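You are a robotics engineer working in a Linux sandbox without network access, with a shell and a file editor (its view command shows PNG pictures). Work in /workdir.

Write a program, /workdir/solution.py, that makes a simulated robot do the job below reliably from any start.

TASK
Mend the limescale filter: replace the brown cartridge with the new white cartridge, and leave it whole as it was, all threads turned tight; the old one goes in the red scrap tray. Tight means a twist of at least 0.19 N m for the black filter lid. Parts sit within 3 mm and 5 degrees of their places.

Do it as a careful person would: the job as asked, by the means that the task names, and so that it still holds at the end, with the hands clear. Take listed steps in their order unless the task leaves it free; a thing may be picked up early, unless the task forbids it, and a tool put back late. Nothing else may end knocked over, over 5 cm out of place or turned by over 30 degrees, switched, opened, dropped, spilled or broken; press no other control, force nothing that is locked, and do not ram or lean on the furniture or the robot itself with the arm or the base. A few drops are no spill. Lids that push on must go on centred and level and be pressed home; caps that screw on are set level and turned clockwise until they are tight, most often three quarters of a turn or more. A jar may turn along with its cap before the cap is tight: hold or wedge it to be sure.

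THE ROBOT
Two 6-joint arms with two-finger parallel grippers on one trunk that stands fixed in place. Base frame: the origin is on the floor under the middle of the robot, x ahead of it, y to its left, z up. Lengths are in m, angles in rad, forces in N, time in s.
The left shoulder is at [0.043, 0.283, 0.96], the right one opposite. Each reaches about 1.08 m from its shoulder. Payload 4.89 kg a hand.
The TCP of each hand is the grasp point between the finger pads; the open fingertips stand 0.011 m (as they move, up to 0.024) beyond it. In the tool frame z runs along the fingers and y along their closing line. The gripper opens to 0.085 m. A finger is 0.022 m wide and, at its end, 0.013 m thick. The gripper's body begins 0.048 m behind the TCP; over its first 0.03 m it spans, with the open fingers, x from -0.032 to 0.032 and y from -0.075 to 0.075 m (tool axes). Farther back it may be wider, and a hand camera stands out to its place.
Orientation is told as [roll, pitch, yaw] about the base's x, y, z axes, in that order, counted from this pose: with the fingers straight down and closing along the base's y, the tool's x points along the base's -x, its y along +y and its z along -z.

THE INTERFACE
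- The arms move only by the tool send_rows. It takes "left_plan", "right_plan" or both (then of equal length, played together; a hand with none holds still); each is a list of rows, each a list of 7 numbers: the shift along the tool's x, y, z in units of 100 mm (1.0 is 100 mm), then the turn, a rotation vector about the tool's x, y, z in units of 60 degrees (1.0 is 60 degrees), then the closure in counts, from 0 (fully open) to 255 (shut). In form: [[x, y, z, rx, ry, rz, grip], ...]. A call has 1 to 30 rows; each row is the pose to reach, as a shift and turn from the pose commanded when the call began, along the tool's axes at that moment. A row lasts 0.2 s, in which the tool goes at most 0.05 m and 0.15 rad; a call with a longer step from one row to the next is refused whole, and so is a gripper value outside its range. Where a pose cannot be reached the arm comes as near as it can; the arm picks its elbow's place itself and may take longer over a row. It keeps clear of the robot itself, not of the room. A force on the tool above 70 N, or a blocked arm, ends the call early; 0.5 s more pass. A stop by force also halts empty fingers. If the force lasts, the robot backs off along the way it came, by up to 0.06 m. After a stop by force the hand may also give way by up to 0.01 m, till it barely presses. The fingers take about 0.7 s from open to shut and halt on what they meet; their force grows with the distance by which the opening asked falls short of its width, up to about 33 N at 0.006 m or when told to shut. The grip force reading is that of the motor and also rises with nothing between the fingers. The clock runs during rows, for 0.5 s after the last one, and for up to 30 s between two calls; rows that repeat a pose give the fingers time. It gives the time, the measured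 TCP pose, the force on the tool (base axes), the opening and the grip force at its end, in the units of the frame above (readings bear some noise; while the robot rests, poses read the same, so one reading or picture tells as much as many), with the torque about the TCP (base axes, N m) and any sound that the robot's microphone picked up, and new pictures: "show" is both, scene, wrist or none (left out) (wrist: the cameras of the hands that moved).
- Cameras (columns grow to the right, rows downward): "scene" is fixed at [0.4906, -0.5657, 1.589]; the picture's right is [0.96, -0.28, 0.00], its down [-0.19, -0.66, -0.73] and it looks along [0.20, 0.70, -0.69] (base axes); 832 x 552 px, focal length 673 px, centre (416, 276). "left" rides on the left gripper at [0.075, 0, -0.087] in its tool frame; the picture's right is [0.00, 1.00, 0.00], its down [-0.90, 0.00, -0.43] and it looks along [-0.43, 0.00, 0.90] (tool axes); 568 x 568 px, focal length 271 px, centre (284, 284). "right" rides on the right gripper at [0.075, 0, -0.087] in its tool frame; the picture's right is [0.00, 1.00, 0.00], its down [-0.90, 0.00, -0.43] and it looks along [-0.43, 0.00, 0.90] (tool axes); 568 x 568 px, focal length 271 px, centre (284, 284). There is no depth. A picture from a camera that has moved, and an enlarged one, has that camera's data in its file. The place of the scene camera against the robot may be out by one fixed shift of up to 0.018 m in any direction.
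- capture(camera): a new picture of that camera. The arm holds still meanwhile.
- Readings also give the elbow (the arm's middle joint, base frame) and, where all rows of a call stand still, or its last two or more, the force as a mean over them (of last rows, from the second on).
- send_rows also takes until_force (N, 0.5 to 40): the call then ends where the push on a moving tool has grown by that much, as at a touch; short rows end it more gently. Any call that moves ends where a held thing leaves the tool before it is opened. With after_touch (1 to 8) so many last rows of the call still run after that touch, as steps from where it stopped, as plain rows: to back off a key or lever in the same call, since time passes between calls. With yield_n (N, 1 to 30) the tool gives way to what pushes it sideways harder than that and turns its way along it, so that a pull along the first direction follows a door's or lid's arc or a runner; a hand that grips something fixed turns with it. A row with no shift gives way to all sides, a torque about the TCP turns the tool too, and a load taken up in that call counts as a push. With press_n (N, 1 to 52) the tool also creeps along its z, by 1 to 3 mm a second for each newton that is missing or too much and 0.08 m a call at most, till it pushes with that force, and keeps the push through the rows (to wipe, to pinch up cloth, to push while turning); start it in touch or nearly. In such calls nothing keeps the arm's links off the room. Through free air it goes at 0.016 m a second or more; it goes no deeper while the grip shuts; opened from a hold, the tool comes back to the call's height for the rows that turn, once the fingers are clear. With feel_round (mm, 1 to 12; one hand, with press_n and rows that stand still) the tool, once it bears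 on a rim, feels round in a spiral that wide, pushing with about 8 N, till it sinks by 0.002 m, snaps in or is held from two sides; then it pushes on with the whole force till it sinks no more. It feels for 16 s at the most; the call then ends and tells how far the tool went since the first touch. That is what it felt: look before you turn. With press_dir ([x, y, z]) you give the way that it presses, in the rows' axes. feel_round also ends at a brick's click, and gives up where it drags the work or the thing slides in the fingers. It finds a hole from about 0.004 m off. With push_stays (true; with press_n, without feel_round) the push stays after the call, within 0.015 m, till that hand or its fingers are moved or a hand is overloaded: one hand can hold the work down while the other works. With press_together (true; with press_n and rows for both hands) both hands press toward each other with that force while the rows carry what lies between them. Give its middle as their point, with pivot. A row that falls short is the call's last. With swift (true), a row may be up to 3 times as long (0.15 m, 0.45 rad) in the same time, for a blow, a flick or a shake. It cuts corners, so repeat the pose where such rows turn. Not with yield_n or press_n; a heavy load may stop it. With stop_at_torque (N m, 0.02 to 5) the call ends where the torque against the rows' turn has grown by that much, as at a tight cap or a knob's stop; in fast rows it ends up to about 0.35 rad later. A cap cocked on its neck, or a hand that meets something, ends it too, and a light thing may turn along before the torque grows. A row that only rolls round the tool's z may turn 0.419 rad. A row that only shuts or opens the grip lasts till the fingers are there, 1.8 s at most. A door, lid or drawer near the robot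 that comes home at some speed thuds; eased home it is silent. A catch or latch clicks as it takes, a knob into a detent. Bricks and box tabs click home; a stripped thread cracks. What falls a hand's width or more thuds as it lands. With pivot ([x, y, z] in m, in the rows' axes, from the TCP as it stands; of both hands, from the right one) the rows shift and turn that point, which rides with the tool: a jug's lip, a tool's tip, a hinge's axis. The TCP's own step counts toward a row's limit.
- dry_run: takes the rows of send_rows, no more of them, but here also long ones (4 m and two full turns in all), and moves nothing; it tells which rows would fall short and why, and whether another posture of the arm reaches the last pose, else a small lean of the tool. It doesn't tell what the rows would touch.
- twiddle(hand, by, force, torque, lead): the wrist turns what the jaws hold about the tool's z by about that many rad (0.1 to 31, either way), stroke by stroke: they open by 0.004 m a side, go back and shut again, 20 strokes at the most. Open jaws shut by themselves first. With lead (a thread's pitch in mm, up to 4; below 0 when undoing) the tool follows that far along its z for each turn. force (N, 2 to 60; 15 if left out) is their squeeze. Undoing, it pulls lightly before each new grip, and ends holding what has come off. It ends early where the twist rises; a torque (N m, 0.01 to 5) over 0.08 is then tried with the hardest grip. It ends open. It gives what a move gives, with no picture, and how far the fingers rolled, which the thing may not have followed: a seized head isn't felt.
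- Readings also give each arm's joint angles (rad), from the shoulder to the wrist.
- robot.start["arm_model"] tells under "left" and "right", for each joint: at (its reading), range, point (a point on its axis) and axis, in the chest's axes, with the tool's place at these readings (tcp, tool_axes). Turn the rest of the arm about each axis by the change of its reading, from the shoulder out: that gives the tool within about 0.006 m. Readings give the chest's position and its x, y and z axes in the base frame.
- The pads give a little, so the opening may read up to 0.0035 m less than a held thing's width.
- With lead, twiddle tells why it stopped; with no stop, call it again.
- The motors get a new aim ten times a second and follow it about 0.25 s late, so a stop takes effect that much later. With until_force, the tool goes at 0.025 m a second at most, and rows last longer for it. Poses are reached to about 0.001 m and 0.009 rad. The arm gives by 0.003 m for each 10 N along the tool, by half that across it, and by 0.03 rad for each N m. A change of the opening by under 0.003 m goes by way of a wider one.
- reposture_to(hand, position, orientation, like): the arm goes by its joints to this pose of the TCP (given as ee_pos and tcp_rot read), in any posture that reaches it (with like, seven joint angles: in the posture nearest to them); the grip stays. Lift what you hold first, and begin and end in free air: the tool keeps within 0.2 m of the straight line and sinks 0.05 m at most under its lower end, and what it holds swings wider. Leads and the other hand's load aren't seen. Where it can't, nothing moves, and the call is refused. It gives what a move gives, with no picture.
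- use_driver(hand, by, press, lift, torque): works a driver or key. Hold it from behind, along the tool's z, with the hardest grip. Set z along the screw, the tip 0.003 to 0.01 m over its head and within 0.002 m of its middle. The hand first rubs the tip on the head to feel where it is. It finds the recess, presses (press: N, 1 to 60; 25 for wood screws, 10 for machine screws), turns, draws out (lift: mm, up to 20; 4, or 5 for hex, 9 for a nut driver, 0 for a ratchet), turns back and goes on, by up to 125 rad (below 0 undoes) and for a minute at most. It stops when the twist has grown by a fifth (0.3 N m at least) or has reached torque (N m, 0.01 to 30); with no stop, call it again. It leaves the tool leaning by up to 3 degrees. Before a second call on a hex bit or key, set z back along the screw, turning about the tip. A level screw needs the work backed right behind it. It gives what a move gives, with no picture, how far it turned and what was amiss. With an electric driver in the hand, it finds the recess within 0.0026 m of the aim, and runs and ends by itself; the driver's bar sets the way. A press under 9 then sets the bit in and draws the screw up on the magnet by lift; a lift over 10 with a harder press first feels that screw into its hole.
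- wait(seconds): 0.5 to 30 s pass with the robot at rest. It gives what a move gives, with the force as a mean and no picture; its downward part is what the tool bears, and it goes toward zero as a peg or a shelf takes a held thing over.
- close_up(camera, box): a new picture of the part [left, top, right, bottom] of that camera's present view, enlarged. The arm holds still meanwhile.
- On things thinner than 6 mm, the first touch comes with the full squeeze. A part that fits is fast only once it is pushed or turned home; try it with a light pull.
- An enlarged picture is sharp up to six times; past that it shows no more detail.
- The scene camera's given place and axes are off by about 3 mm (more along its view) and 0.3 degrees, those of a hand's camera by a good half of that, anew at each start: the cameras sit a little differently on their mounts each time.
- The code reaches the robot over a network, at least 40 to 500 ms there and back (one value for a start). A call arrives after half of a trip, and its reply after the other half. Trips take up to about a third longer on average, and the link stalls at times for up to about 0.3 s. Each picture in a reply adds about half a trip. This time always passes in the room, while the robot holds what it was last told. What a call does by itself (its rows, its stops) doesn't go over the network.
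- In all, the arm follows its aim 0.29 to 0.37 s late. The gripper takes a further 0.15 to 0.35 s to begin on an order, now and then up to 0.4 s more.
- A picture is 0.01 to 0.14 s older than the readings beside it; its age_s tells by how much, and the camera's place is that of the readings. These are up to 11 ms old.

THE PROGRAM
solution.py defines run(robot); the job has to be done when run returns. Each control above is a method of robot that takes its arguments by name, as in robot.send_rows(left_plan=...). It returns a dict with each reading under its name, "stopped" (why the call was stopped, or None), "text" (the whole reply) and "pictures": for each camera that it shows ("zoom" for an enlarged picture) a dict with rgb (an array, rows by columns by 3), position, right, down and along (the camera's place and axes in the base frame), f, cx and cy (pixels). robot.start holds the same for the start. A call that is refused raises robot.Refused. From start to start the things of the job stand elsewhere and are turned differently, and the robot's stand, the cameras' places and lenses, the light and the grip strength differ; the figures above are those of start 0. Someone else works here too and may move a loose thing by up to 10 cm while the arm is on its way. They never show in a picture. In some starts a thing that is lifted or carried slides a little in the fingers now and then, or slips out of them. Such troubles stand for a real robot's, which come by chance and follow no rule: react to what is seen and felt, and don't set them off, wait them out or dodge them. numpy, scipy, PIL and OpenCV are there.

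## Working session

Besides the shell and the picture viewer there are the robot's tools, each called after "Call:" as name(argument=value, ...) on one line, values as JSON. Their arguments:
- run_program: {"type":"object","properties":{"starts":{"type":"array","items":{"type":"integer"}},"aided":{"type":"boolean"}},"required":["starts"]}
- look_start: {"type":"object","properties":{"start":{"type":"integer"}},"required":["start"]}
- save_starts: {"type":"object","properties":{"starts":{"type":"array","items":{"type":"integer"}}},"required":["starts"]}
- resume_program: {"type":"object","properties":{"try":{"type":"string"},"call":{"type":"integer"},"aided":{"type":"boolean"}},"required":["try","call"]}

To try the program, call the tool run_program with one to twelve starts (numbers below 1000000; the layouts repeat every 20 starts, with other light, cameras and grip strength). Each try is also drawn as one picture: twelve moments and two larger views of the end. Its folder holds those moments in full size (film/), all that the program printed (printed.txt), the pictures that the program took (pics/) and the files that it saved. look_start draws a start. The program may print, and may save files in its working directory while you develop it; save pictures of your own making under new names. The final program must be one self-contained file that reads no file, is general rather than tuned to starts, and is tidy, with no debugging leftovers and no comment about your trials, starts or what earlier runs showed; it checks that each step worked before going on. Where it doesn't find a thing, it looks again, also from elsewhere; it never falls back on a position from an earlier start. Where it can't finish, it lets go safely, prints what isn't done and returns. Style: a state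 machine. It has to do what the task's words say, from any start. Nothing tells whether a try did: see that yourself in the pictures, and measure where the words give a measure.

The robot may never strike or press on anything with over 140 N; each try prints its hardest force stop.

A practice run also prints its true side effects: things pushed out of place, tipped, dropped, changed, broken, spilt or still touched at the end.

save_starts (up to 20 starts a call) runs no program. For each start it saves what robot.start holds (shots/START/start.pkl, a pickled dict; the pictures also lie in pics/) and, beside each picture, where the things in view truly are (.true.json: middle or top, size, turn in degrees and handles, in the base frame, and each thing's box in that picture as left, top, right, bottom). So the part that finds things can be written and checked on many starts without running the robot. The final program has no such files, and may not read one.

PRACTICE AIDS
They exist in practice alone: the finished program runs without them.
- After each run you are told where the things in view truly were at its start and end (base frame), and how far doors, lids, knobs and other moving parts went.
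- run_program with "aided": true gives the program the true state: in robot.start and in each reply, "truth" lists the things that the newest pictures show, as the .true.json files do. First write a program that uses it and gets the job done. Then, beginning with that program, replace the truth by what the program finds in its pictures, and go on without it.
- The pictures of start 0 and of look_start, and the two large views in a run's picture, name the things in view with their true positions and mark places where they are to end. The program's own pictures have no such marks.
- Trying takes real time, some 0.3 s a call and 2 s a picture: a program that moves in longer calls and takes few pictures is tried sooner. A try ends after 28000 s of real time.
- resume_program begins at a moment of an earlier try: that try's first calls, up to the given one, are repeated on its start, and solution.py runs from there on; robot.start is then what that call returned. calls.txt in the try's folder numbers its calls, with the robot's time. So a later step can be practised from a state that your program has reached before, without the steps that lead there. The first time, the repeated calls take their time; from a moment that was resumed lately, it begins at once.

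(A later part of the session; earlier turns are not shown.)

```bash
cd /workdir; cat dev/vis.py
```

```text
"""Replaces the cartridge of a limescale filter and screws its lid tight again.

The hand cameras find each part by fitting its outline to their pictures. A state machine
does one step at a time and looks at the housing after each to decide what comes next.
"""

from dataclasses import dataclass, replace
from enum import Enum, auto
from itertools import combinations, count, pairwise, product

import cv2
import numpy as np
from scipy.spatial.transform import Rotation

UP = np.array([0.0, 0.0, 1.0])

# A shape is a stack of convex round sections: (colour, [(radius, height), ...]).
HOUSING = (
    ("blue", ((0.036, 0.013), (0.036, 0.028))),
    ("blue", ((0.0315, 0.028), (0.0315, 0.074))),
    ("blue", ((0.027, 0.074), (0.027, 0.091), (0.026, 0.095))),
)
LID = (
    ("dark", ((0.028, 0.0),)),
    ("dark", ((0.033, 0.0), (0.033, 0.020), (0.028, 0.022))),
    ("dark", ((0.028, 0.022), (0.026, 0.047), (0.025, 0.050))),
    ("light", ((0.025, 0.050),)),
)
CARTRIDGE = (
    ("dark", ((0.0205, 0.0), (0.0205, 0.014))),
    (None, ((0.020, 0.014), (0.020, 0.085))),
    ("green", ((0.0209, 0.085), (0.0209, 0.093), (0.0187, 0.095))),
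)
HELD_CARTRIDGE = (
    ("light", ((0.0192, 0.014), (0.0192, 0.016))),
    (None, ((0.020, 0.017), (0.020, 0.085))),
    CARTRIDGE[2],
)

# Heights over the housing's foot, then the thread's length and pitch.
RIM = 0.095
LID_SEAT = 0.077
CARTRIDGE_SEAT = 0.025
THREAD = 0.008
PITCH = 0.0027


def set_on(shape, height):
    return tuple((colour, tuple((r, h + height) for r, h in rings)) for colour, rings in shape)


CLOSED = HOUSING[:2] + set_on(LID[1:], LID_SEAT)
LOOSE = HOUSING[:2] + set_on(LID[1:], LID_SEAT + THREAD)
LOADED = HOUSING + set_on(((None, ((0.02, 0.07), (0.02, 0.085))), CARTRIDGE[2]), CARTRIDGE_SEAT)


def unit(v):
    return v / np.maximum(np.linalg.norm(v, axis=-1, keepdims=True), 1e-12)


def heading(angle):
    return np.array([np.cos(angle), np.sin(angle), 0.0])


def apart(one, other):
    """The level distance between points."""
    return np.linalg.norm(one[..., :2] - other[..., :2], axis=-1)


def tool_axes(rpy):
    return Rotation.from_euler("xyz", rpy).as_matrix() * [-1, 1, -1]


def fingertip(opening):
    """How far the fingertips stand beyond the TCP."""
    return 0.024 - 0.013 * (opening / 0.085) ** 2.3


class View:
    """A hand camera's picture, with the camera's place and the part that the gripper hides."""

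    def __init__(self, picture, tcp, axes, opening, mount):
        self.rgb = cv2.GaussianBlur(np.asarray(picture["rgb"], np.float32), (0, 0), 0.7)
        self.position = tcp + axes @ mount
        self.axes = np.array([picture["right"], picture["down"], picture["along"]])
        self.focal = picture["f"]
        self.centre = np.array([picture["cx"], picture["cy"]]) - 0.5
        self.tool = axes
        self.shades = {}
        self.clear = np.ones(self.rgb.shape[:2], np.float32)
        half, tip = opening / 2, fingertip(opening)
        blocks = [[(0.018, y, z) for y in (-0.06, 0.06) for z in (-0.07, -0.049)]]
        for side in (-1, 1):
            pad = [(0.0125, side * (half + y), tip + z) for y in (-0.0015, 0.011) for z in (0.002, -0.04)]
            links = [(0.02, side * y, z) for y, z in ((0.012, -0.06), (half + 0.05, -0.06), (half + 0.03, -0.025))]
            blocks += [pad, pad[1::2] + links]
        for block in blocks:
            corners = np.vstack([block, np.multiply(block, [-1, 1, 1])])
            hull = cv2.convexHull(self.project(tcp + corners @ axes.T).astype(np.int32))
            cv2.fillConvexPoly(self.clear, hull, 0)
        self.clear[[0, -1]] = self.clear[:, [0, -1]] = 0

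    def project(self, points):
        local = (points - self.position) @ self.axes.T
        return self.centre + self.focal * local[..., :2] / np.maximum(local[..., 2:], 0.005)

    def ray(self, pixels):
        flat = (pixels - self.centre) / self.focal
        return unit(flat @ self.axes[:2] + self.axes[2])

    def on_level(self, pixels, z):
        ray = self.ray(pixels)
        return self.position + ray * (z - self.position[2]) / np.minimum(ray[..., 2:], -0.05)

    def shade(self, colour):
        """A picture that is the brighter the more a pixel has of the colour."""
        if colour not in self.shades:
            r, g, b = cv2.split(self.rgb)
            value = np.maximum(np.maximum(r, g), b) + 8
            self.shades[colour] = {
                "green": lambda: (g - np.maximum(r, b)) / value,
                "blue": lambda: (b - np.maximum(r, 2 * g - b)) / value,
                "red": lambda: (r - g - 2 * np.abs(g - b)) / value,
                "brown": lambda: (r - b) / value,
                "vivid": lambda: (value - 8 - np.minimum(np.minimum(r, g), b)) / value,
                "dark": lambda: -np.log(value),
                "light": lambda: np.log(value),
            }[colour]()
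        return self.shades[colour]

    def sample(self, image, points):
        """The image's values where the points show."""
        pixels = self.project(points).astype(np.float32)
        grid = pixels.reshape(len(pixels), -1, 2)
        values = cv2.remap(image, grid, None, cv2.INTER_LINEAR, borderMode=cv2.BORDER_REPLICATE)
        return values.reshape(pixels.shape[:-1])

    def blobs(self, colour, least):
        """The outlines of the patches that have at least so much of a colour."""
        mask = ((self.shade(colour) > least) & (self.clear > 0)).astype(np.uint8)
        contours, _ = cv2.findContours(mask, cv2.RETR_EXTERNAL, cv2.CHAIN_APPROX_NONE)
        return [c[:, 0].astype(float) for c in contours if cv2.contourArea(c) > 12]


@dataclass
class Part:
    """A round part: its shape, the middle of its foot, its axis and how well pictures bear it out."""

    shape: tuple
    foot: np.ndarray
    axis: np.ndarray
    support: float = 0.0

    @property
    def height(self):
        return self.shape[-1][1][-1][1]

    @property
    def middle(self):
        return self.foot + self.axis * self.height / 2

    @property
    def tilt(self):
        return np.arccos(np.clip(self.axis[2], -1, 1))

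    @property
    def lowest(self):
        rings = [ring for _, section in self.shape for ring in section]
        return self.foot[2] + min(h * self.axis[2] - r * np.sin(self.tilt) for r, h in rings)

    def circle(self):
        across = unit(np.cross(self.axis, [0.6, 0.64, 0.48]))
        turn = np.linspace(0, 2 * np.pi, 40, endpoint=False)[:, None]
        return np.cos(turn) * across + np.sin(turn) * np.cross(self.axis, across)

    def outline(self, view, spacing=0.004):
        """Per section: its colour, the visible points of its outline and their outward normals."""
        circle = self.circle()
        eye = (view.position - self.foot) @ self.axis
        hulls = []
        for _, rings in self.shape:
            points = np.vstack([self.foot + self.axis * h + circle * r for r, h in rings])
            pixels = view.project(points).astype(np.float32)
            order = cv2.convexHull(pixels, returnPoints=False)[:, 0]
            hulls.append((points[order], pixels[order]))
        edges = []
        for i, (colour, rings) in enumerate(self.shape):
            if colour is None or len(hulls[i][0]) < 3:
                continue
            loop = np.vstack([hulls[i][0], hulls[i][0][:1]])
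            sight = unit(loop - view.position)
            run = np.r_[0, np.cumsum(np.linalg.norm(np.diff(sight, axis=0), axis=1))]
            at = np.arange(0, run[-1], spacing / np.linalg.norm(loop[0] - view.position))
            k = np.searchsorted(run, at, "right") - 1
            step = loop[k + 1] - loop[k]
            points = loop[k] + step * ((at - run[k]) / (run[k + 1] - run[k]))[:, None]
            normals = unit(np.cross(step, points - view.position))
            keep = np.ones(len(points), bool)
            probes = view.project(points + normals * 0.0015)
            if len(rings) == 1:
                facing = eye < 0 if i == 0 else eye > self.height
                keep &= facing & np.any([inside(pixels, probes) for _, pixels in hulls], axis=0)
            for j, (other, others) in enumerate(self.shape):
                in_front = (j > i) == (eye > (rings[-1][1] if j > i else rings[0][1]))
                if j != i and min(len(rings), len(others)) > 1 and (other == colour or in_front):
                    keep &= ~inside(hulls[j][1], probes)
            edges.append((colour, points[keep], normals[keep]))
        return edges


def inside(hull, pixels):
    """Which of the pixels lie in a convex outline."""
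    sides = np.roll(hull, -1, axis=0) - hull
    to = pixels[:, None] - hull
    return (sides[:, 0] * to[..., 1] - sides[:, 1] * to[..., 0] >= 0).all(axis=1)


CONTRAST = {"green": 0.25, "blue": 0.25, "dark": 0.2, "light": 0.15}


def agreement(part, views, moves, blur):
    """How well the outline lies on edges of its colour after each small move (shift, turn)."""
    total, seen, whole = np.zeros(len(moves)), 0, 1
    for view in views:
        gap = max(blur, 0.0007, 1.2 * np.linalg.norm(part.middle - view.position) / view.focal)
        edges = part.outline(view)
        whole = max(whole, sum(len(points) for _, points, _ in edges))
        for colour, points, normals in edges:
            clear = view.sample(view.clear, points) > 0.99 if len(points) else []
            if np.any(clear):
                points, normals = points[clear], normals[clear]
                moved = points + moves[:, None, :3] + np.cross(moves[:, None, 3:], points - part.middle)
                shade = view.shade(colour)
                step = view.sample(shade, moved - normals * gap) - view.sample(shade, moved + normals * gap)
                total += np.tanh(step / CONTRAST[colour]).sum(axis=1)
                seen += len(points)
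    return total / max(seen, 0.85 * whole)


def fit(part, views, shift, rise=0.0, turn=0.0, rounds=7):
    """Moves a part onto its outline in the views, by about as much as shift, rise and turn allow."""
    dice = np.random.default_rng(0)
    prior = np.array([shift, shift, rise, turn, turn, turn])
    spread, gone = np.eye(6), np.zeros(6)
    for _ in range(rounds):
        steps = dice.standard_normal((240, 6)) @ spread.T
        steps[0] = 0
        blur = 0.3 * np.linalg.norm(spread[:2] * shift, 2)
        score = agreement(part, views, steps * prior, blur) - 0.006 * ((gone + steps) ** 2) @ (prior > 0)
        best = steps[np.argsort(-score)[:16]]
        step = np.average(best, axis=0, weights=1 / np.arange(1, 17))
        spread = np.linalg.cholesky(0.8 * np.cov(best.T) + 0.12 * spread @ spread.T)
        gone += step
        axis = Rotation.from_rotvec(step[3:] * turn).apply(part.axis)
        part = Part(part.shape, part.middle + step[:3] * prior[:3] - axis * part.height / 2, axis)
    part.support = agreement(part, views, np.zeros((1, 6)), 0)[0]
    return part


def best_fit(guesses, views, shift, rise, turn):
    """Tries every guess briefly and the most promising ones in full."""
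    brief = sorted((fit(g, views, shift, 0, turn / 2, 3) for g in guesses), key=lambda part: -part.support)
    return max((fit(g, views, shift / 2, rise, turn, 8) for g in brief[:3]), key=lambda part: part.support)


def resting(shape, point, height, axis, level):
    """The part on the given level whose axis has the point at that height from its foot."""
    part = Part(shape, point - axis * height, axis)
    part.foot = part.foot + UP * (level - part.lowest)
    return part


def find_closed_filter(views):
    """The closed filter at whatever height, from blue patches that two views share."""
    rays = [[view.ray(blob.mean(axis=0)) for blob in view.blobs("blue", 0.25)] for view in views]
    guesses = []
    for (one, firsts), (two, seconds) in combinations(zip(views, rays), 2):
        for pair in ((a, b) for a in firsts for b in seconds):
            lengths = np.linalg.lstsq(np.c_[pair[0], -pair[1]], two.position - one.position, rcond=None)[0]
            a, b = one.position + lengths[0] * pair[0], two.position + lengths[1] * pair[1]
            if lengths.min() > 0.1 and np.linalg.norm(a - b) < 0.03:
                guesses.append(fit(Part(CLOSED, (a + b) / 2 - UP * 0.02, UP), views, 0.012, 0.02, 0, 4))
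    return best_fit(guesses, views, 0.006, 0.006, 0) if guesses else None


def find_filter(views, near, shapes, rise):
    """The filter round a known place, in whichever of the shapes it now has."""
    blobs = [view.on_level(blob.mean(axis=0), near[2] + 0.04) for view in views for blob in view.blobs("blue", 0.25)]
    places = [near] + [blob - UP * 0.04 for blob in blobs if apart(blob, near) < 0.25]
    rough = best_fit([Part(shape, place, UP) for place in places for shape in shapes[:2]], views, 0.01, rise, 0)
    fits = [fit(Part(shape, rough.foot, UP), views, 0.003, rise) for shape in shapes]
    return max(fits, key=lambda part: part.support)


def find_cartridges(views, level):
    """Cartridges in any attitude, each found from its green cap."""
    found = []
    for view in views:
        for blob in view.blobs("green", 0.18):
            rays = view.ray(blob)
            sight = unit(rays.mean(axis=0))
            cap = view.position + sight * 0.041 / np.sqrt(2 - 2 * (rays @ rays.T).min())
            known = any(np.linalg.norm(np.cross(part.foot + part.axis * 0.09 - cap, sight)) < 0.015 for part in found)
            if known or not level - 0.1 < cap[2] < level + 0.2:
                continue
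            long_way = np.linalg.eigh(np.cov(view.on_level(blob, level)[:, :2].T))[1][:, 1]
            turns = np.arctan2(long_way[1], long_way[0]) + np.arange(16) * np.pi / 8
            guesses = [Part(CARTRIDGE, cap - UP * 0.09, UP)]
            for axis in [UP, -UP] + [heading(turn) for turn in turns]:
                z = resting(CARTRIDGE, cap, 0.09, axis, level + 0.003).foot[2] + axis[2] * 0.09
                guesses.append(Part(CARTRIDGE, view.on_level(blob.mean(axis=0), z) - axis * 0.09, axis))
            part = best_fit(guesses, views, 0.005, 0.005, 0.14)
            beyond = np.linalg.norm(np.cross(rays, part.foot + part.axis * 0.09 - view.position), axis=1) > 0.027
            if part.support > 0.4 and beyond.mean() < 0.1:
                found.append(part)
    return sorted(found, key=lambda part: -part.support)


def brownness(part, views):
    """How brown the pleats under a cartridge's cap are."""
    circle = part.circle()
    values = []
    for view in views:
        facing = circle[circle @ unit(view.position - part.middle) > 0]
        facing = facing[np.argsort(-facing @ (view.position - part.middle))[:9]]
        points = np.vstack([part.foot + part.axis * (part.height - d) + facing * 0.02 for d in (0.015, 0.019, 0.023)])
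        values += list(view.sample(view.shade("brown"), points)[view.sample(view.clear, points) > 0.99])
    return np.median(values) if values else np.nan


def blackness(part, views):
    """The share of a part's surface that is colourless and darker than most of the picture."""
    circle = part.circle()
    points = np.vstack([part.middle + circle * r + part.axis * h for r in (0.008, 0.02) for h in (-0.018, 0, 0.018)])
    black = []
    for view in views:
        usual = np.median(view.shade("light")[view.clear > 0])
        plain = (view.sample(view.shade("light"), points) < usual) & (view.sample(view.shade("vivid"), points) < 0.3)
        black += list(plain[view.sample(view.clear, points) > 0.99])
    return np.mean(black) if black else 0.0


def top_view(view, image, centre, z, span, cell):
    """The image as seen from straight above on the level z, and the place of each of its cells."""
    steps = np.arange(-span, span + cell / 2, cell)
    places = np.stack(np.meshgrid(centre[0] + steps, centre[1] + steps, [z], indexing="ij"), -1)[:, :, 0]
    return view.sample(image, places), places


def find_lids(views, level, centre, span):
    """Lids in any attitude, each found from a dark round patch."""
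    axes = [UP, -UP] + [heading(a) * 0.97 - UP * 0.24 for a in np.arange(8) * np.pi / 4]
    seeds = []
    for view in views:
        dark, places = top_view(view, view.shade("dark"), centre, level + 0.028, span, 0.003)
        clear, _ = top_view(view, view.clear, centre, level + 0.028, span, 0.003)
        dark = cv2.GaussianBlur(dark, (0, 0), 0.8)
        roundness = 0
        for way in (heading(a)[:2] for a in np.arange(16) * np.pi / 8):
            inner, outer = (np.roll(dark, np.rint(way * r).astype(int), (0, 1)) for r in (8, 13))
            roundness = roundness + np.tanh((inner - outer) / 0.15) / 16
        roundness *= cv2.erode(clear, np.ones((13, 13))) > 0.99
        peaks = (roundness == cv2.dilate(roundness, np.ones((13, 13)))) & (roundness > 0.4)
        seeds += zip(roundness[peaks], places[peaks])
    found = []
    for _, place in sorted(seeds, key=lambda seed: -seed[0]):
        if len(found) < 5 and all(np.linalg.norm(place - part.middle) > 0.025 for part in found):
            guesses = [resting(LID, place, 0.025, unit(axis), level + 0.002) for axis in axes]
            lid = best_fit(guesses, views, 0.007, 0.003, 0.15)
            lid.support *= blackness(lid, views)
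            found.append(lid)
    return sorted(found, key=lambda part: -part.support)


def find_tray(views, level):
    """The corners of the red tray's rim, from the view that shows most of it."""
    best, most = None, 0.012
    for view in views:
        for blob in view.blobs("red", 0.22):
            rim = view.on_level(blob, level + 0.035)[:, :2].astype(np.float32)
            box, area = cv2.minAreaRect(rim), cv2.contourArea(cv2.convexHull(rim))
            if area > most and 0.11 < min(box[1]) and max(box[1]) < 0.23:
                best, most = cv2.boxPoints(box), area
    return best


def free_room(views, housing):
    """Places on the counter round the housing, and how far each is from anything else."""
    span, cell = 0.6, 0.004
    edges, seen = [], []
    for view in views:
        colour, places = top_view(view, view.shade("vivid"), housing, housing[2], span, cell)
        light, _ = top_view(view, cv2.GaussianBlur(view.shade("light"), (0, 0), 0.8), housing, housing[2], span, cell)
        clear, _ = top_view(view, view.clear, housing, housing[2], span, cell)
        sharp = np.abs(light - cv2.GaussianBlur(light, (0, 0), 1.5))
        edges.append(cv2.dilate(((sharp > 0.035) | (colour > 0.35)).astype(np.uint8), np.ones((3, 3))) > 0)
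        seen.append(clear > 0.99)
    taken = np.all(np.array(edges) | ~np.array(seen), axis=0)
    ahead = places[:, 0, 0]
    front = ahead[(taken.mean(axis=1) > 0.85) & (ahead < housing[0] - 0.05)].max(initial=housing[0] - 0.25)
    taken[ahead <= front] = True
    taken[np.linalg.norm(places - housing, axis=2) < 0.085] = True
    room = cv2.distanceTransform(np.pad(~taken, 1).astype(np.uint8), cv2.DIST_L2, 5)[1:-1, 1:-1] * cell
    return places, room
```

```bash
cd /workdir; sed -n 1,470p dev/main.py
```

```text
class Setback(Exception):
    """A step went wrong; the job can go on after a fresh look."""


class Unfinished(Exception):
    """The job can't be completed."""


@dataclass
class Pose:
    """A place of the TCP, the hand's heading and how far its fingers lean forward along it."""

    position: np.ndarray
    yaw: float
    lean: float = 0.0

    @property
    def axes(self):
        return tool_axes([0.0, -self.lean, self.yaw])

    def shifted(self, by):
        return replace(self, position=self.position + by)

    def at_height(self, z):
        return self.shifted(UP * (z - self.position[2]))

    def at_least(self, z):
        return self.at_height(max(z, self.position[2]))

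    def toward(self, goal, share):
        ends = (self.position, goal.position), (self.yaw, goal.yaw), (self.lean, goal.lean)
        return Pose(*(start + share * (end - start) for start, end in ends))


def eased(rows):
    """The shares of a way of so many full-speed rows, with a soft start and end."""
    for number in count(max(1, int(np.ceil(rows)))):
        k = np.arange(1, number + 1)
        speed = np.minimum(1, np.minimum(k / 2, k[::-1] / 3))
        if speed.sum() >= rows:
            return np.r_[np.cumsum(speed) / speed.sum(), 1, 1]


def between(one, other):
    """The shift and turn from one (pose, axes) to another, in the axes of the first."""
    return (other[0].position - one[0].position) @ one[1], Rotation.from_matrix(one[1].T @ other[1]).as_rotvec()


def in_hand(part, position, axes):
    """A part in the frame of the tool whose jaws have centred it."""
    centred = np.array([1.0, 0.0, 1.0])
    return Part(part.shape, (part.foot - position) @ axes * centred, unit(part.axis @ axes * centred))


def in_room(load, position, axes):
    """A held part in the base frame."""
    return Part(load.shape, position + axes @ load.foot, axes @ load.axis)


# Gripper and arm.
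OPEN = 0.085
SHUT = 255
CAMERA_MOUNT = (0.075, 0.0, -0.087)
WRIST_LINKS = (0.134, 0.1, 0.242)
ARM_LENGTH = 0.817
LEAST_SLACK = 0.003


class Hand:
    """One arm with its gripper and camera."""

    def __init__(self, robot, side):
        self.robot, self.side = robot, side
        self.sign = 1 if side == "left" else -1
        self.shoulder = np.add(robot.start["chest position"], robot.start["arm_model"][side]["point"][0])
        self.mount = np.array(CAMERA_MOUNT)
        self.closure = 0
        self.load = None
        self.read(robot.start, adopt=True)

    def read(self, reply, adopt):
        """Takes in the readings and, where told, adopts the measured pose as the commanded one."""
        readings = {key.split("_", 1)[1]: value for key, value in reply.items() if key.startswith(self.side + "_")}
        self.tcp, self.axes = np.array(readings["ee_pos"]), tool_axes(readings["tcp_rot"])
        self.opening = readings["grip_width"]
        self.force = np.array(readings.get("mean force", readings["ft_force"]))
        self.moment = np.array(readings["moment"])
        if adopt:
            _, pitch, yaw = readings["tcp_rot"]
            turns = round((self.radial(self.tcp) + self.sign * readings["joint angles"][6] - yaw) / (2 * np.pi))
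            self.aim, self.aim_axes = Pose(self.tcp, yaw + 2 * np.pi * turns, -pitch), self.axes

    @property
    def twist(self):
        return abs(self.moment[2])

    @property
    def holding(self):
        return in_room(self.load, self.tcp, self.axes)

    def radial(self, point):
        """The heading of the arm when it reaches over the point."""
        way = (point - self.shoulder)[:2]
        return np.arctan2(way[1], way[0]) + self.sign * np.arcsin(WRIST_LINKS[0] / max(np.linalg.norm(way), 0.2))

    def slack(self, position, axes):
        """How much farther the arm could stretch at this pose."""
        centre = position - WRIST_LINKS[2] * axes[:, 2]
        ahead = heading(self.radial(centre))
        wrist = centre - WRIST_LINKS[1] * unit(np.cross(np.cross(ahead, UP), axes[:, 2])) - self.shoulder
        return ARM_LENGTH - np.hypot(wrist @ ahead, wrist[2])

    def outward_tilt(self, pose):
        """The least outward tilt of the fingers that brings a pose within reach."""
        hinge = np.cross(heading(self.radial(pose.position)), UP)
        for angle in np.arange(0, 0.9, 0.01):
            if self.slack(pose.position, Rotation.from_rotvec(hinge * angle).as_matrix() @ pose.axes) >= LEAST_SLACK:
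                return hinge * angle
        raise Setback("a place is out of reach")

    def send(self, steps, show="none", **limits):
        """Plays (shift, turn) steps in the tool's axes. Only the given limits may stop them."""
        rows = [[*map(float, np.r_[shift * 10, turn * 3 / np.pi]), self.closure] for shift, turn in steps]
        reply = self.robot.send_rows(**{f"{self.side}_plan": rows}, show=show, **limits)
        stop = reply["stopped"] or ""
        self.read(reply, adopt=bool(stop))
        if self.load and (self.opening < 0.03 or "left the tool" in stop):
            self.load = None
            raise Setback("the part slipped out of the fingers")
        if stop and not (limits and "asked" in stop):
            raise Setback(stop)
        return reply

    def move(self, goal, step=0.045, lift=lambda pose: pose, **limits):
        """Goes straight to a pose, except where lift raises the way, and tells whether a touch stopped it."""
        start, knots = self.aim, np.linspace(0, 1, 5)
        tilts = [Rotation.from_matrix(self.aim_axes @ start.axes.T).as_rotvec()]
        tilts = np.array(tilts + [self.outward_tilt(lift(start.toward(goal, knot))) for knot in knots[1:]])

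        def pose_at(share):
            pose = lift(start.toward(goal, share)) if share else start
            tilt = Rotation.from_rotvec([np.interp(share, knots, part) for part in tilts.T])
            return pose, tilt.as_matrix() @ pose.axes

        samples = np.linspace(0, 1, 41)
        ways = [between(pose_at(one), pose_at(other)) for one, other in pairwise(samples)]
        rows = np.r_[0, np.cumsum(np.max(np.linalg.norm(ways, axis=2) / [step, 0.14], axis=1) + 1e-6)]
        shares = np.interp(eased(rows[-1]) * rows[-1], rows, samples)
        for leg in np.array_split(shares, np.ceil(len(shares) / 26)):
            if self.send([between((self.aim, self.aim_axes), pose_at(share)) for share in leg], **limits)["stopped"]:
                way = goal.position - start.position
                self.aim, self.aim_axes = pose_at((self.tcp - start.position) @ way / max(way @ way, 1e-6))
                return True
            self.aim, self.aim_axes = pose_at(leg[-1])
        if np.linalg.norm(self.force) < 2.5:
            self.correct_drift()
        return False

    def correct_drift(self):
        """Draws the reckoned aim part of the way toward the readings, which also bear the joints' friction."""
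        turn = Rotation.from_matrix(self.axes @ self.aim_axes.T).as_rotvec()
        self.aim = self.aim.shifted(0.35 * (self.tcp - self.aim.position))
        self.aim_axes = Rotation.from_rotvec(0.35 * turn).as_matrix() @ self.aim_axes

    def line_up(self, point):
        """Trims the hand sideways till the held part's foot, or else the TCP, is over the point."""
        for _ in range(3):
            error = (point - (self.holding.foot if self.load else self.tcp)) * [1, 1, 0]
            if np.linalg.norm(error) > 0.0008:
                self.move(self.aim.shifted(0.9 * error))

    def feel(self, goal, step=0.005):
        """Goes slowly toward a pose and tells whether it touched something."""
        return self.move(goal, step, until_force=5)

    def spin(self, angle, sink=0.0, step=0.41, **limits):
        """Rolls the upright hand clockwise while it sinks, and tells whether a limit stopped it."""
        shift, turn = np.array([0.0, 0.0, sink]), np.array([0.0, 0.0, angle])
        if self.send([(shift * share, turn * share) for share in eased(abs(angle) / step)], **limits)["stopped"]:
            return True
        self.aim = Pose(self.aim.position + self.aim_axes @ shift, self.aim.yaw - angle, self.aim.lean)
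        self.aim_axes = self.aim_axes @ Rotation.from_rotvec(turn).as_matrix()
        return False

    def rest(self, rows=1, show="none"):
        return self.send([(np.zeros(3), np.zeros(3))] * rows, show)

    def open(self, width=OPEN):
        self.load = None
        closure = round(SHUT * (1 - min(width / OPEN, 1)))
        if closure != self.closure:
            self.closure = closure
            self.rest()

    def clasp(self, width):
        """Shuts the fingers and checks that they hold something of that width."""
        self.open(0.0)
        if abs(self.opening - width) > 0.005:
            raise Setback("the fingers missed the part")

    def contact(self, z):
        """Where on the level z the held part bears under a light push; None if it slides on."""
        self.move(self.aim.shifted(-UP * 0.003), 0.002)
        readings = []
        for _ in range(3):
            self.rest(3)
            readings.append((self.force, self.moment))
        force, moment = np.mean(readings, axis=0)
        if force[2] < 2:
            return None
        down = UP * (z - self.tcp[2])
        return self.tcp + down + np.cross(UP, moment - np.cross(down, force)) / force[2]

    def look(self):
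        picture = self.rest(show="wrist")["pictures"][self.side]
        return View(picture, self.tcp, self.axes, self.opening, self.mount)

    def park(self):
        home = Pose(self.shoulder + [0.44, 0.0, 0.19], 0.0)
        if np.linalg.norm(self.aim.position - home.position) > 0.01:
            self.move(home)


SHAPES = {"black lid": LID, "brown cartridge": CARTRIDGE, "white cartridge": CARTRIDGE}
COVER, OLD, NEW = SHAPES

# Tilts of a part's axis from the vertical.
UPRIGHT = 0.12
INVERTED = 2.3
LYING = {CARTRIDGE: np.pi / 2, LID: 1.81}

# Screwing: how far the wrist winds to either side, and the twist at which the lid counts as tight.
SWING = 2.45
TIGHT = 0.3

# The turns and leans of the hand that are weighed for a grasp.
TURNS = (0, 0.5, -0.5, 1, -1, 1.5, -1.5)
LEANS = (0, 0.1, 0.2, 0.3, 0.45, 0.6, -0.2, -0.45, -0.65, -0.8, -0.9, -1.0)

# Room between the open fingers and a part, under a carried part, and under the empty hand.
PLAY = 0.02
HEADROOM = 0.025
VIEW_HEIGHT = 0.185


def discs(part, side):
    """A part as level discs: rows of x, y, radius and the height of the top (side 1) or bottom (side -1)."""
    radius = max(r for _, rings in part.shape for r, _ in rings)
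    centres = part.foot + np.outer(np.linspace(0, part.height, 5), part.axis)
    return np.c_[centres[:, :2], np.full(5, radius), centres[:, 2] + side * radius * np.sin(part.tilt)]


def hand_discs(pose, opening):
    """The undersides of the fingertips, knuckles, body, camera and wrist, as level discs."""
    pairs = (opening / 2 + 0.005, 0.006, 0.011), (opening / 2 + 0.02, -0.03, 0.02), (0.045, -0.065, 0.033)
    balls = [[0, side * y, z, radius] for y, z, radius in pairs for side in (-1, 1)]
    balls = np.array(balls + [[*CAMERA_MOUNT, 0.035], [0, 0, -0.15, 0.045], [0, 0, -0.24, 0.06]])
    centres = pose.position + balls[:, :3] @ pose.axes.T
    return np.c_[centres[:, :2], balls[:, 3], centres[:, 2] - balls[:, 3]]


def clearances(moving, obstacles):
    """How far each moving disc is beside each obstacle, and how far above it."""
    return apart(moving[:, None], obstacles) - moving[:, 2:3] - obstacles[:, 2], moving[:, 3:] - obstacles[:, 3]


def lifted_clear(pose, load, obstacles):
    """The pose, raised where needed so that the hand and its load pass over the obstacles."""
    part = in_room(load, pose.position, pose.axes)
    beside, above = clearances(np.vstack([hand_discs(pose, grip_on(part)[1]), discs(part, -1)]), obstacles)
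    return pose.shifted(UP * np.max(HEADROOM - above - 1.2 * np.maximum(beside - 0.015, 0), initial=0))


def grip_on(part):
    """The point of a part that the middle of the pads is to meet, and the part's width there."""
    if part.shape == CARTRIDGE:
        depth, width = 0.008 + 0.012 * np.sin(part.tilt), 0.041
    else:
        depth, width = 0.015, 0.0536 if part.tilt < INVERTED else 0.066
    return part.foot + part.axis * (part.height - depth if part.tilt < INVERTED else depth), width


def grasps(hand, part):
    """The poses that grip a part with the jaws square to its axis."""
    yaws, shifts = hand.radial(part.middle) + np.array(TURNS + (2.3, -2.3)), [0]
    if np.sin(part.tilt) > UPRIGHT:
        yaws = np.arctan2(part.axis[1], part.axis[0]) + np.pi * np.arange(-1, 2)
    if part.shape == CARTRIDGE and np.sin(part.tilt) > 0.85:
        shifts = [0, 0.025, 0.055]
    for shift, yaw, lean in product(shifts, yaws, LEANS):
        pose = Pose(grip_on(part)[0] - part.axis * shift, yaw, lean)
        if shift * abs(lean) <= 0.02:
            yield pose.shifted(-0.01 * pose.axes[:, 2])


def releases(hand, load, goal):
    """The poses that put a held part at its goal."""
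    tilt_in_hand = np.arctan2(-load.axis[0], -load.axis[2])
    turns = TURNS
    if goal.pointing is not None:
        turns = [goal.pointing - (tilt_in_hand < 0) * np.copysign(np.pi, goal.pointing)]
    for turn in turns:
        pose = Pose(goal.place, hand.radial(goal.place) + turn, tilt_in_hand - np.copysign(goal.tilt, tilt_in_hand))
        part = resting(load.shape, goal.place, load.height / 2, pose.axes @ load.axis, goal.place[2])
        yield replace(pose, position=part.foot - pose.axes @ load.foot)


def resting_tilt(part):
    """The tilt nearest to a part's own at which it rests on a level surface."""
    return min((0.0, LYING[part.shape], np.pi), key=lambda tilt: abs(tilt - part.tilt))


def refit(part, views):
    """Measures a part anew near its known pose; one that is nearly upright counts as upright."""
    if part.tilt > UPRIGHT:
        part = fit(part, views, 0.004, 0.003, 0.08, 9)
    if part.tilt <= UPRIGHT:
        part = fit(Part(part.shape, part.middle - UP * part.height / 2, UP), views, 0.004, 0.003, 0, 9)
    return part


@dataclass
class Goal:
    """Where a part is to rest, at what tilt and, if it matters, how its top points from the arm's heading."""

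    place: np.ndarray
    tilt: float = 0.0
    pointing: float = None


class State(Enum):
    SURVEY = auto()
    GAUGE = auto()
    CALIBRATE = auto()
    INSPECT = auto()
    UNSCREW = auto()
    TAKE_OUT = auto()
    SCRAP_OLD = auto()
    INSERT_NEW = auto()
    FIT_LID = auto()
    TIGHTEN = auto()
    RECOVER = auto()
    WITHDRAW = auto()
    END = auto()


class Job:
    """The state machine: each state's method does its step and returns the next state."""

    def __init__(self, robot):
        self.refused = robot.Refused
        self.hands = [Hand(robot, "left"), Hand(robot, "right")]
        self.hand = self.hands[1]
        self.filter = self.tray = self.occupant = self.carried = None
        self.parts = {}
        self.last_seen = {}
        self.views = []
        self.snags = []
        self.visits = dict.fromkeys(State, 0)
        self.uncalibrated = list(self.hands)
        self.gauged = self.scrapped = self.abandoned = self.swapped = self.tight = False

    @property
    def level(self):
        return self.filter.foot[2]

    def step(self, state):
        """Runs one state. A setback leads to RECOVER; the filter is still mended if the old cartridge is lost."""
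        self.visits[state] += 1
        try:
            if self.visits[state] > {State.INSPECT: 30, State.RECOVER: 14}.get(state, 8):
                raise Unfinished("the step keeps failing")
            return getattr(self, state.name.lower())()
        except (Setback, self.refused) as trouble:
            print(f"{state.name}: {trouble}")
            return state if state is State.WITHDRAW else State.RECOVER
        except Unfinished as reason:
            print(f"{state.name}: giving up, as {reason}")
            self.abandoned |= state is State.SCRAP_OLD
            return {State.SCRAP_OLD: State.RECOVER, State.WITHDRAW: State.END}.get(state, State.WITHDRAW)

    def report(self):
        steps = (
            (self.scrapped, "the brown cartridge is not in the red tray"),
            (self.swapped, "the white cartridge is not in the filter"),
            (self.tight, "the lid is not screwed tight again"),
        )
        undone = "; ".join(words for done, words in steps if not done)
        return f"Not done: {undone}." if undone else "Done: cartridge replaced, lid tight, old cartridge in the tray."

    # States

    def survey(self):
        """Finds the closed filter, the new cartridge and the tray from afar."""
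        for views in self.overviews():
            found = find_closed_filter(views)
            if found and found.support > 0.6:
                self.filter = found
                self.parts = {NEW: part for part in self.candidates(NEW, views, found.foot, 0.7)[:1]}
                self.tray = find_tray(views, self.level)
                if self.parts and self.tray is not None:
                    break
        if not self.filter:
            raise Unfinished("the filter is nowhere to be seen")
        return State.GAUGE

    def gauge(self):
        """Finds the counter's height by touching the lid with shut fingers."""
        self.use(self.nearest(self.filter.foot))
        self.view_filter()
        hand, height = self.hand, self.filter.height + fingertip(0.0)
        hand.open(0.0)
        if not hand.feel(Pose(self.filter.foot + UP * (height - 0.012), hand.aim.yaw), 0.002):
            raise Setback("the fingers missed the lid")
        touched = self.filter.foot = hand.tcp - UP * height
        self.rise()
        hand.open()
        self.view_filter()
        if apart(self.filter.foot, touched) > 0.012:
            raise Setback("the filter has moved")
        self.filter.foot[2], self.gauged = touched[2], True
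        return State.CALIBRATE

    def calibrate(self):
        """Finds where a hand's camera sits on its mount, from two sides of the closed filter."""
        self.use(max(self.uncalibrated, key=lambda hand: apart(self.filter.foot, hand.shoulder)))
        views = [self.view_filter(), self.hover(self.filter.foot, -SWING)]
        fits = [fit(self.filter, [view], 0.004, 0.003, rounds=9) for view in views]
        model = np.vstack([np.c_[np.eye(3)[:, :2], -view.tool] for view in views])
        seen = np.concatenate([part.foot - UP * self.level for part in fits])
        place, offset = np.split(np.linalg.lstsq(model, seen, rcond=None)[0], [2])
        if min(part.support for part in fits) < 0.35 or np.linalg.norm(offset) > 0.012:
            raise Setback("the two views of the filter disagree")
        self.filter.foot[:2] = place
        self.hand.mount = self.hand.mount + offset
        self.uncalibrated.remove(self.hand)
        return State.CALIBRATE if self.uncalibrated else State.INSPECT

    def inspect(self):
        """Looks at the filter and picks the next step from what is in and on it."""
        self.use(self.hand)
        self.occupant = self.find_occupant(self.view_filter())
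        part = self.parts.get(self.occupant)
        if self.occupant == COVER:
            gap = part.foot[2] - self.level - LID_SEAT
            if gap > THREAD + 0.006 or part.tilt > 2 * UPRIGHT:
                return State.TAKE_OUT
            if not self.swapped or gap > (0.004 if self.tight else THREAD + 0.004) or part.tilt > UPRIGHT:
                return State.UNSCREW
            return State.WITHDRAW if self.tight else State.TIGHTEN
        self.swapped = self.occupant == NEW and part.foot[2] - self.level - CARTRIDGE_SEAT < 0.008
        if part and not self.swapped:
            return State.TAKE_OUT
        if not (self.scrapped or self.abandoned):
            return State.SCRAP_OLD
        return State.FIT_LID if self.swapped else State.INSERT_NEW

    def unscrew(self):
        """Each stroke rises a little more than the thread: once nothing pulls back, the lid is off."""
        self.tight = self.swapped = False
        hand, width = self.reach_for_lid(-SWING)
        start, lid = hand.aim, self.parts[COVER].foot - hand.tcp
        undone = (self.parts[COVER].foot[2] - self.level - LID_SEAT) / THREAD
        for stroke in range(7):
            hand.clasp(width)
            if stroke or undone < 0.75:
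                hand.spin(-2 * SWING, -PITCH * SWING / np.pi - 0.003, stop_at_torque=0.35 if stroke else 1.0)
            if hand.force[2] > -1.5 and self.lift(COVER, Part(LID, hand.tcp + lid, UP)):
                hand.spin(hand.aim.yaw - hand.radial(hand.tcp))
                self.put_down(Goal(self.free_spot(hand.tcp)))
```

```bash
cd /workdir; sed -n 470,900p dev/main.py
```

```text
                self.put_down(Goal(self.free_spot(hand.tcp)))
                return State.INSPECT
            self.wind_back(start, width)
        raise Setback("the lid doesn't come off")

    def take_out(self):
        """Takes the old cartridge to the tray, or a part that didn't seat to the counter."""
        old = self.occupant == OLD
        self.put_down(self.pick(self.occupant, Goal(self.tray_middle() if old else self.free_spot(self.filter.foot))))
        return State.SCRAP_OLD if old else State.INSPECT

    def scrap_old(self):
        """Sees that the old cartridge is in the tray, and brings it there if not."""
        part, view = self.examine(OLD)
        known, self.tray = self.tray, find_tray([view], self.level)
        if self.tray is None and known is not None:
            self.tray = find_tray([self.look_down(np.r_[known.mean(axis=0), self.level])], self.level)
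        middle = self.tray_middle()
        if cv2.pointPolygonTest(self.tray, tuple(part.middle[:2]), True) > 0.02 and part.lowest < self.level + 0.015:
            self.scrapped = True
            return State.INSPECT
        self.put_down(self.pick(OLD, Goal(middle, resting_tilt(part))))
        return State.SCRAP_OLD

    def insert_new(self):
        """Stands the new cartridge up if need be, and lowers it into the housing."""
        if not self.stands(NEW):
            return State.INSERT_NEW
        seated = self.bring_over_housing(NEW, CARTRIDGE_SEAT)
        self.enter_bore(seated)
        self.set_down(seated, 0.012)
        return State.INSPECT

    def fit_lid(self):
        """Stands the lid up if need be, and sets it level on the thread."""
        if not self.stands(COVER):
            return State.FIT_LID
        seated = self.bring_over_housing(COVER, LID_SEAT + THREAD)
        self.descend(seated.shifted(UP * 0.026), self.filter.foot)
        self.set_down(seated, 0.012)
        return State.INSPECT

    def tighten(self):
        """Turns the lid in long strokes till it bites, then in small steps till it is tight."""
        hand, width = self.reach_for_lid(SWING - 0.1)
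        start, stroke = hand.aim, 2 * SWING - 0.2
        for _ in range(7):
            hand.clasp(width)
            bites = hand.spin(stroke, PITCH * stroke / (2 * np.pi) + 0.001, 0.2, stop_at_torque=0.15)
            while (bites or hand.twist > 0.1) and not self.tight and hand.aim.yaw > start.yaw - stroke - 0.55:
                bites = hand.spin(0.04)
                self.tight = hand.twist >= TIGHT
            if self.tight:
                self.let_go()
                return State.INSPECT
            self.wind_back(start, width)
        return State.UNSCREW

    def recover(self):
        """Frees the hand, and notes where a part was lost so that the search begins there."""
        hand = self.hand
        if hand.load:
            self.put_down(Goal(self.free_spot(hand.tcp), resting_tilt(hand.holding)))
        elif self.filter:
            if self.carried:
                self.last_seen[self.carried] = hand.tcp * [1, 1, 0] + UP * self.level
            self.let_go()
        self.carried = None
        if self.uncalibrated:
            return State.CALIBRATE if self.gauged else State.SURVEY
        return State.INSPECT

    def withdraw(self):
        """Frees the hands and takes both clear of the work."""
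        self.recover()
        for hand in self.hands:
            hand.park()
        return State.END

    # Looking

    def overviews(self):
        """Yields a growing set of views of the counter, each time from other places."""
        self.views = []
        stations = (0.6, 0.19, 0.22, 0.0, 0.3), (0.68, 0.02, 0.2, 0.6, 0.2), (0.5, 0.2, 0.3, -0.5, 0.55)
        for ahead, inward, height, yaw, lean in stations:
            for hand in sorted(self.hands, key=lambda hand: hand is not self.hand):
                hand.move(Pose(hand.shoulder + [ahead, -hand.sign * inward, height], hand.sign * yaw, lean))
                self.views.append(hand.look())
            yield self.views

    def hover(self, point, turn=0.0):
        """A view of a point from close above."""
        self.travel(Pose(point, self.hand.radial(point) + turn))
        return self.hand.look()

    def look_down(self, point):
        """Hovers over a point, with the other hand if it is too far for the working one."""
        self.use(self.hand if apart(point, self.hand.shoulder) < 0.93 else self.nearest(point))
        return self.hover(point)

    def view_filter(self):
        """Looks at the filter from close above, wherever it has got to."""
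        shapes, rise = ([CLOSED], 0.003) if self.uncalibrated else ([HOUSING, CLOSED, LOADED, LOOSE], 0.0)
        for _ in range(4):
            known = self.filter.foot
            view = self.hover(known)
            seen = find_filter([view], known, shapes, rise)
            close = seen.support > 0.35
            if not close:
                found = (find_filter(views, known, shapes, rise) for views in self.overviews())
                seen = next((part for part in found if part.support > 0.45), None)
                if seen is None:
                    raise Unfinished("the filter is nowhere to be seen")
                self.clear_way()
            if self.gauged:
                seen.foot[2] = known[2]
            self.filter = seen
            if close and apart(seen.foot, known) < 0.02:
                return view
        raise Setback("the filter can't be made out")

    def find_occupant(self, view):
        """The part that is topmost on or in the housing, if any."""
        foot = self.filter.foot
        caps = [Part(CARTRIDGE[1:], foot + UP * (CARTRIDGE_SEAT + h), UP) for h in (0, 0.012, 0.025, 0.04, 0.06)]
        cap = best_fit(caps, [view], 0.003, 0.006, 0)
        if cap.support > 0.55:
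            name = OLD if brownness(cap, [view]) > 0.25 else NEW
            self.parts[name] = replace(cap, shape=CARTRIDGE)
            return name
        level = [Part(LID, foot + UP * (LID_SEAT + h), UP) for h in (0, THREAD, 0.018, 0.03, 0.043)]
        askew = [Part(LID, foot + UP * 0.1, unit(UP + 0.6 * heading(turn))) for turn in np.arange(8) * np.pi / 4]
        for guesses, shift, turn in (level, 0.003, 0.06), (askew, 0.006, 0.15):
            lid = best_fit(guesses, [view], shift, 0.004, turn)
            if lid.support * blackness(lid, [view]) > 0.5:
                self.parts[COVER] = refit(lid, [view])
                return COVER
        return None

    def candidates(self, name, views, near, span):
        """What may be the named part within a span of a place, the likeliest first."""
        if name == COVER:
            found = [part for part in find_lids(views, self.level, near, span) if part.support > 0.45]
        else:
            found = find_cartridges(views, self.level)
            found = [part for part in found if (brownness(part, views) > 0.25) == (name == OLD)]
        return [
            part
            for part in found
            if apart(part.middle, near) < span
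            and -0.012 < part.lowest - self.level < 0.11
            and apart(part.middle, self.nearest(part.middle).shoulder) < 1.0
        ]

    def likely_places(self, name):
        """Yields where a part was last, what looks like it from afar, and the places that the filter hides."""
        if name in self.last_seen:
            yield self.last_seen.pop(name)
        for views in self.overviews():
            yield from (part.middle for part in self.candidates(name, views, self.filter.foot, 0.6)[:3])
        yield from (self.filter.foot + [0.03, side, 0.0] for side in (0.12, -0.12))

    def search(self, name):
        """Closes in on a part by pairs of views; gives it with the view from straight above."""
        for place in self.likely_places(name):
            for _ in range(3):
                views = [self.look_down(place), self.hover(place, 1.8)]
                found = self.candidates(name, views, place, 0.17)
                if not found:
                    break
                if apart(found[0].middle, place) < 0.05:
                    return refit(found[0], views), views[0]
                place = found[0].middle
        raise Unfinished(f"the {name} is nowhere to be seen")

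    def examine(self, name):
        """Measures a loose part from close above, and searches for it if it isn't where it was."""
        part = self.parts.pop(name, None)
        if part:
            self.last_seen[name] = part.middle
            view = self.look_down(part.middle)
            part = refit(part, [view])
        if not part or part.support < 0.55:
            part, view = self.search(name)
        self.parts[name] = part
        return part, view

    def tray_middle(self):
        """The middle of the tray's floor; the tray is searched for if it isn't known."""
        if self.tray is None:
            rims = (find_tray(views, self.level) for views in self.overviews())
            self.tray = next((rim for rim in rims if rim is not None), None)
            self.clear_way()
        if self.tray is None:
            raise Unfinished("the red tray is nowhere to be seen")
        return np.r_[self.tray.mean(axis=0), self.level + 0.004]

    # Planning

    def nearest(self, point):
        return min(self.hands, key=lambda hand: apart(point, hand.shoulder))

    def obstacles(self, name):
        """All that stands in the way of handling the named part, as level discs."""
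        x, y, level = self.filter.foot
        around = [part for other, part in self.parts.items() if other != name]
        around.append(replace(self.filter, shape=LOADED if name == COVER else HOUSING))
        rows = [discs(part, 1) for part in around] + [[[x, y, 9.0, level], [x, y, 0.07, level + 0.04]]]
        if self.tray is not None:
            sides = np.linspace(self.tray, np.roll(self.tray, 1, axis=0), 12).reshape(-1, 2)
            rows.append([[*place, 0.004, level + 0.035] for place in sides])
        return np.vstack(rows)

    def strain(self, hand, pose, load, obstacles):
        """How awkward a pose is; infinite where the arm can't go straight down to it."""
        turn, body = abs(pose.yaw - hand.radial(pose.position)), hand_discs(pose, grip_on(load)[1] + PLAY)
        wrist_behind = body[-1, 0] - max(pose.position[0], self.filter.foot[0])
        if turn > 2.6 or not -1.05 < pose.lean < 0.95 or wrist_behind > 0.03:
            return np.inf
        slack = min(hand.slack(end.position, pose.axes) for end in (pose, lifted_clear(pose, load, obstacles)))
        if slack < LEAST_SLACK:
            return np.inf
        gap = np.maximum(*clearances(body, obstacles)).min()
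        cramped = 80 * max(0.006 - gap, 0) + sum(apart(pose.position, snag) < 0.012 for snag in self.snags)
        return abs(pose.lean) + pose.lean**2 + 0.1 * turn + 10 * max(0.02 - slack, 0) + cramped

    def plan(self, name, goal):
        """The hand and grasp that best take a part up and bring it to its goal, if any can."""
        part, obstacles = self.parts[name], self.obstacles(name)
        best, least = None, np.inf
        for hand in self.hands:
            for grasp in grasps(hand, part):
                load = in_hand(part, grasp.position, grasp.axes)
                cost = self.strain(hand, grasp, load, obstacles) + 0.1 * (hand is not self.hand)
                cost += 4 * np.linalg.norm(grasp.position - grip_on(part)[0])
                if cost < least:
                    cost += min(self.strain(hand, pose, load, obstacles) for pose in releases(hand, load, goal))
                if cost < least:
                    best, least = (hand, grasp), cost
        return best

    def best_release(self, goal):
        hand, obstacles = self.hand, self.obstacles(self.carried)
        return min(releases(hand, hand.load, goal), key=lambda pose: self.strain(hand, pose, hand.load, obstacles))

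    def free_spot(self, near):
        """The clearest place on the counter near a point and within the working hand's reach."""
        foot = self.filter.foot
        places, room = free_room(self.views, foot)
        cost = apart(places, near) + 15 * np.maximum(0.055 - room, 0) + (room < 0.036)
        cost += 3 * (places[..., 0] > foot[0] + 0.03) + 9 * (apart(places, self.hand.shoulder) > 0.84)
        avoided = [(foot, 0.14)] + [(part.middle, 0.12) for part in self.parts.values()]
        for place, distance in avoided + [(snag, 0.06) for snag in self.snags]:
            cost += 2 * (apart(places, place) < distance)
        return places.reshape(-1, 3)[np.argmin(cost)]

    # Handling

    def clear_way(self):
        for hand in self.hands:
            if hand is not self.hand:
                hand.park()

    def use(self, hand):
        """Makes a hand the working one, with the other out of its way."""
        self.hand = hand
        self.clear_way()

    def raised(self, pose):
        """A load is carried just clear of what is under it; the empty hand goes over everything."""
        if self.hand.load:
            return lifted_clear(pose, self.hand.load, self.obstacles(self.carried))
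        return pose.at_least(self.level + VIEW_HEIGHT)

    def rise(self):
        top = self.raised(self.hand.aim)
        if top.position[2] > self.hand.aim.position[2] + 0.003:
            self.hand.move(top, 0.025)

    def travel(self, pose):
        """Goes to the place above a pose."""
        self.rise()
        if self.hand.load:
            self.hand.move(pose.at_height(self.level - 0.2), 0.025, self.raised)
        else:
            self.hand.move(self.raised(pose))

    def descend(self, pose, axis):
        """Goes down to a pose, where the hand or what it holds is to be in line with a point."""
        if self.hand.feel(pose):
            self.snags.append(pose.position)
            raise Setback("the hand met something on its way down")
        self.hand.line_up(axis)

    def let_go(self):
        """Opens just enough to rise clear, then fully."""
        hand = self.hand
        if hand.closure == SHUT:
            hand.open(max(hand.opening + PLAY, 0.06))
        self.rise()
        hand.open()

    def reach_for_lid(self, turn):
        """Brings the open hand round the lid on the housing, wound up for a stroke."""
        hand = self.nearest(self.filter.foot)
        if hand is not self.hand:
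            self.use(hand)
            self.view_filter()
        lid = self.parts[COVER]
        lid.foot[:2] = self.filter.foot[:2]
        point, width = grip_on(lid)
        grasp = Pose(point + UP * 0.01, hand.radial(point) + turn)
        self.travel(grasp)
        self.descend(grasp, point)
        if fit(lid, [hand.look()], 0.002, 0.001).support < 0.45:
            raise Setback("the filter has moved")
        return hand, width

    def wind_back(self, start, width):
        """Lets go of the lid and turns the hand back for the next stroke."""
        hand, height = self.hand, self.hand.tcp[2]
        hand.open(width + 0.018)
        hand.spin(hand.aim.yaw - start.yaw, hand.aim.position[2] - height)
        hand.line_up(self.filter.foot)

    def pick(self, name, *goals):
        """Takes up a part for the first of the goals that a hand can bring it to, and gives that goal."""
        for goal in goals:
            plan = self.plan(name, goal)
            if plan:
                break
        else:
            raise Unfinished(f"the {name} is out of reach")
        (hand, grasp), part = plan, self.parts[name]
        width = grip_on(part)[1]
        self.use(hand)
        self.travel(grasp)
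        hand.open(width + PLAY)
        self.descend(grasp, grasp.position)
        visible = part.shape[1:] if name == self.occupant else part.shape
        seen = fit(replace(part, shape=visible), [hand.look()], 0.003, 0.001)
        if seen.support < (0.3 if part.tilt <= UPRIGHT else 0.12) or apart(seen.foot, part.foot) > 0.007:
            raise Setback(f"the {name} has moved")
        hand.clasp(width)
        if not self.lift(name, replace(part, foot=(part.foot + seen.foot) / 2)):
            raise Setback(f"the {name} is stuck")
        return goal

    def lift(self, name, part):
        """Raises the gripped part and tells whether it came free."""
        hand = self.hand
        self.carried, self.occupant = name, None
        hand.load = in_hand(part, hand.tcp, hand.axes)
        if hand.move(hand.aim.shifted(UP * 0.03), 0.004, until_force=8):
            self.carried = hand.load = None
            return False
        del self.parts[name]
        self.rise()
        return True

    def set_down(self, pose, leeway):
        """Lowers the held part straight down till it bears, and lets go only at about the pose's height."""
        hand, height = self.hand, pose.position[2]
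        if not hand.feel(hand.aim.at_height(height - 0.01), 0.0025) or hand.tcp[2] - height > leeway:
            self.snags.append(hand.tcp)
            raise Setback(f"the {self.carried} didn't come to rest where it should")
        self.parts[self.carried] = hand.holding
        self.carried = None
        self.let_go()

    def put_down(self, goal):
        """Carries the held part to a goal on the counter or in the tray."""
        pose = self.best_release(goal)
        self.travel(pose)
        self.set_down(pose, 0.022)

    def stands(self, name):
        """Tells whether a part stands upright; if not, takes it one move nearer to that."""
        part, _ = self.examine(name)
        if part.tilt <= UPRIGHT:
            return True
        spot, lying = self.free_spot(part.middle), LYING[part.shape]
        if part.tilt > INVERTED:
            goals = Goal(spot, lying), Goal(spot, np.pi)
        else:
            goals = Goal(spot), Goal(spot, lying, np.copysign(2.3, spot[1] - self.filter.foot[1]))
        self.put_down(self.pick(name, *goals))
        return False

    def bring_over_housing(self, name, seat):
        """Carries a part over the housing, sees how it sits in the fingers and gives the pose that seats it."""
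        goal = self.pick(name, Goal(self.filter.foot + UP * seat))
        hand = self.hand
        self.travel(self.best_release(goal))
        view = hand.look()
        body = fit(replace(self.filter, shape=HOUSING[:2]), [view], 0.003)
        if body.support < 0.22 or apart(body.foot, self.filter.foot) > 0.004:
            raise Setback("the filter has moved")
        held = fit(replace(hand.holding, shape=HELD_CARTRIDGE if name == NEW else LID), [view], 0.002, 0.006, 0.03, 12)
        hand.load = in_hand(replace(held, shape=SHAPES[name]), hand.tcp, hand.axes)
        if held.support < 0.3 or held.tilt > 0.2:
            raise Setback(f"the {name} sits askew in the fingers")
        pose = self.best_release(goal)
        self.travel(pose)
        return pose

    def enter_bore(self, seated):
        """Leads the held cartridge down the bore, stepping away from wherever it bears on the rim."""
        hand, mouth = self.hand, self.filter.foot + UP * RIM
        self.descend(seated.shifted(UP * (RIM - CARTRIDGE_SEAT + 0.007)), mouth)
        for _ in range(10):
            if not hand.feel(hand.aim.at_height(seated.position[2] + 0.015), 0.0025):
                return
            contact = hand.contact(mouth[2])
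            if contact is not None:
                hand.move(hand.aim.shifted(UP * 0.007))
                hand.move(hand.aim.shifted(unit(mouth - contact) * 0.002))
        raise Setback("the cartridge doesn't find the bore")


def run(robot):
    job, state = Job(robot), State.SURVEY
    while state is not State.END:
        state = job.step(state)
    print(job.report())
```

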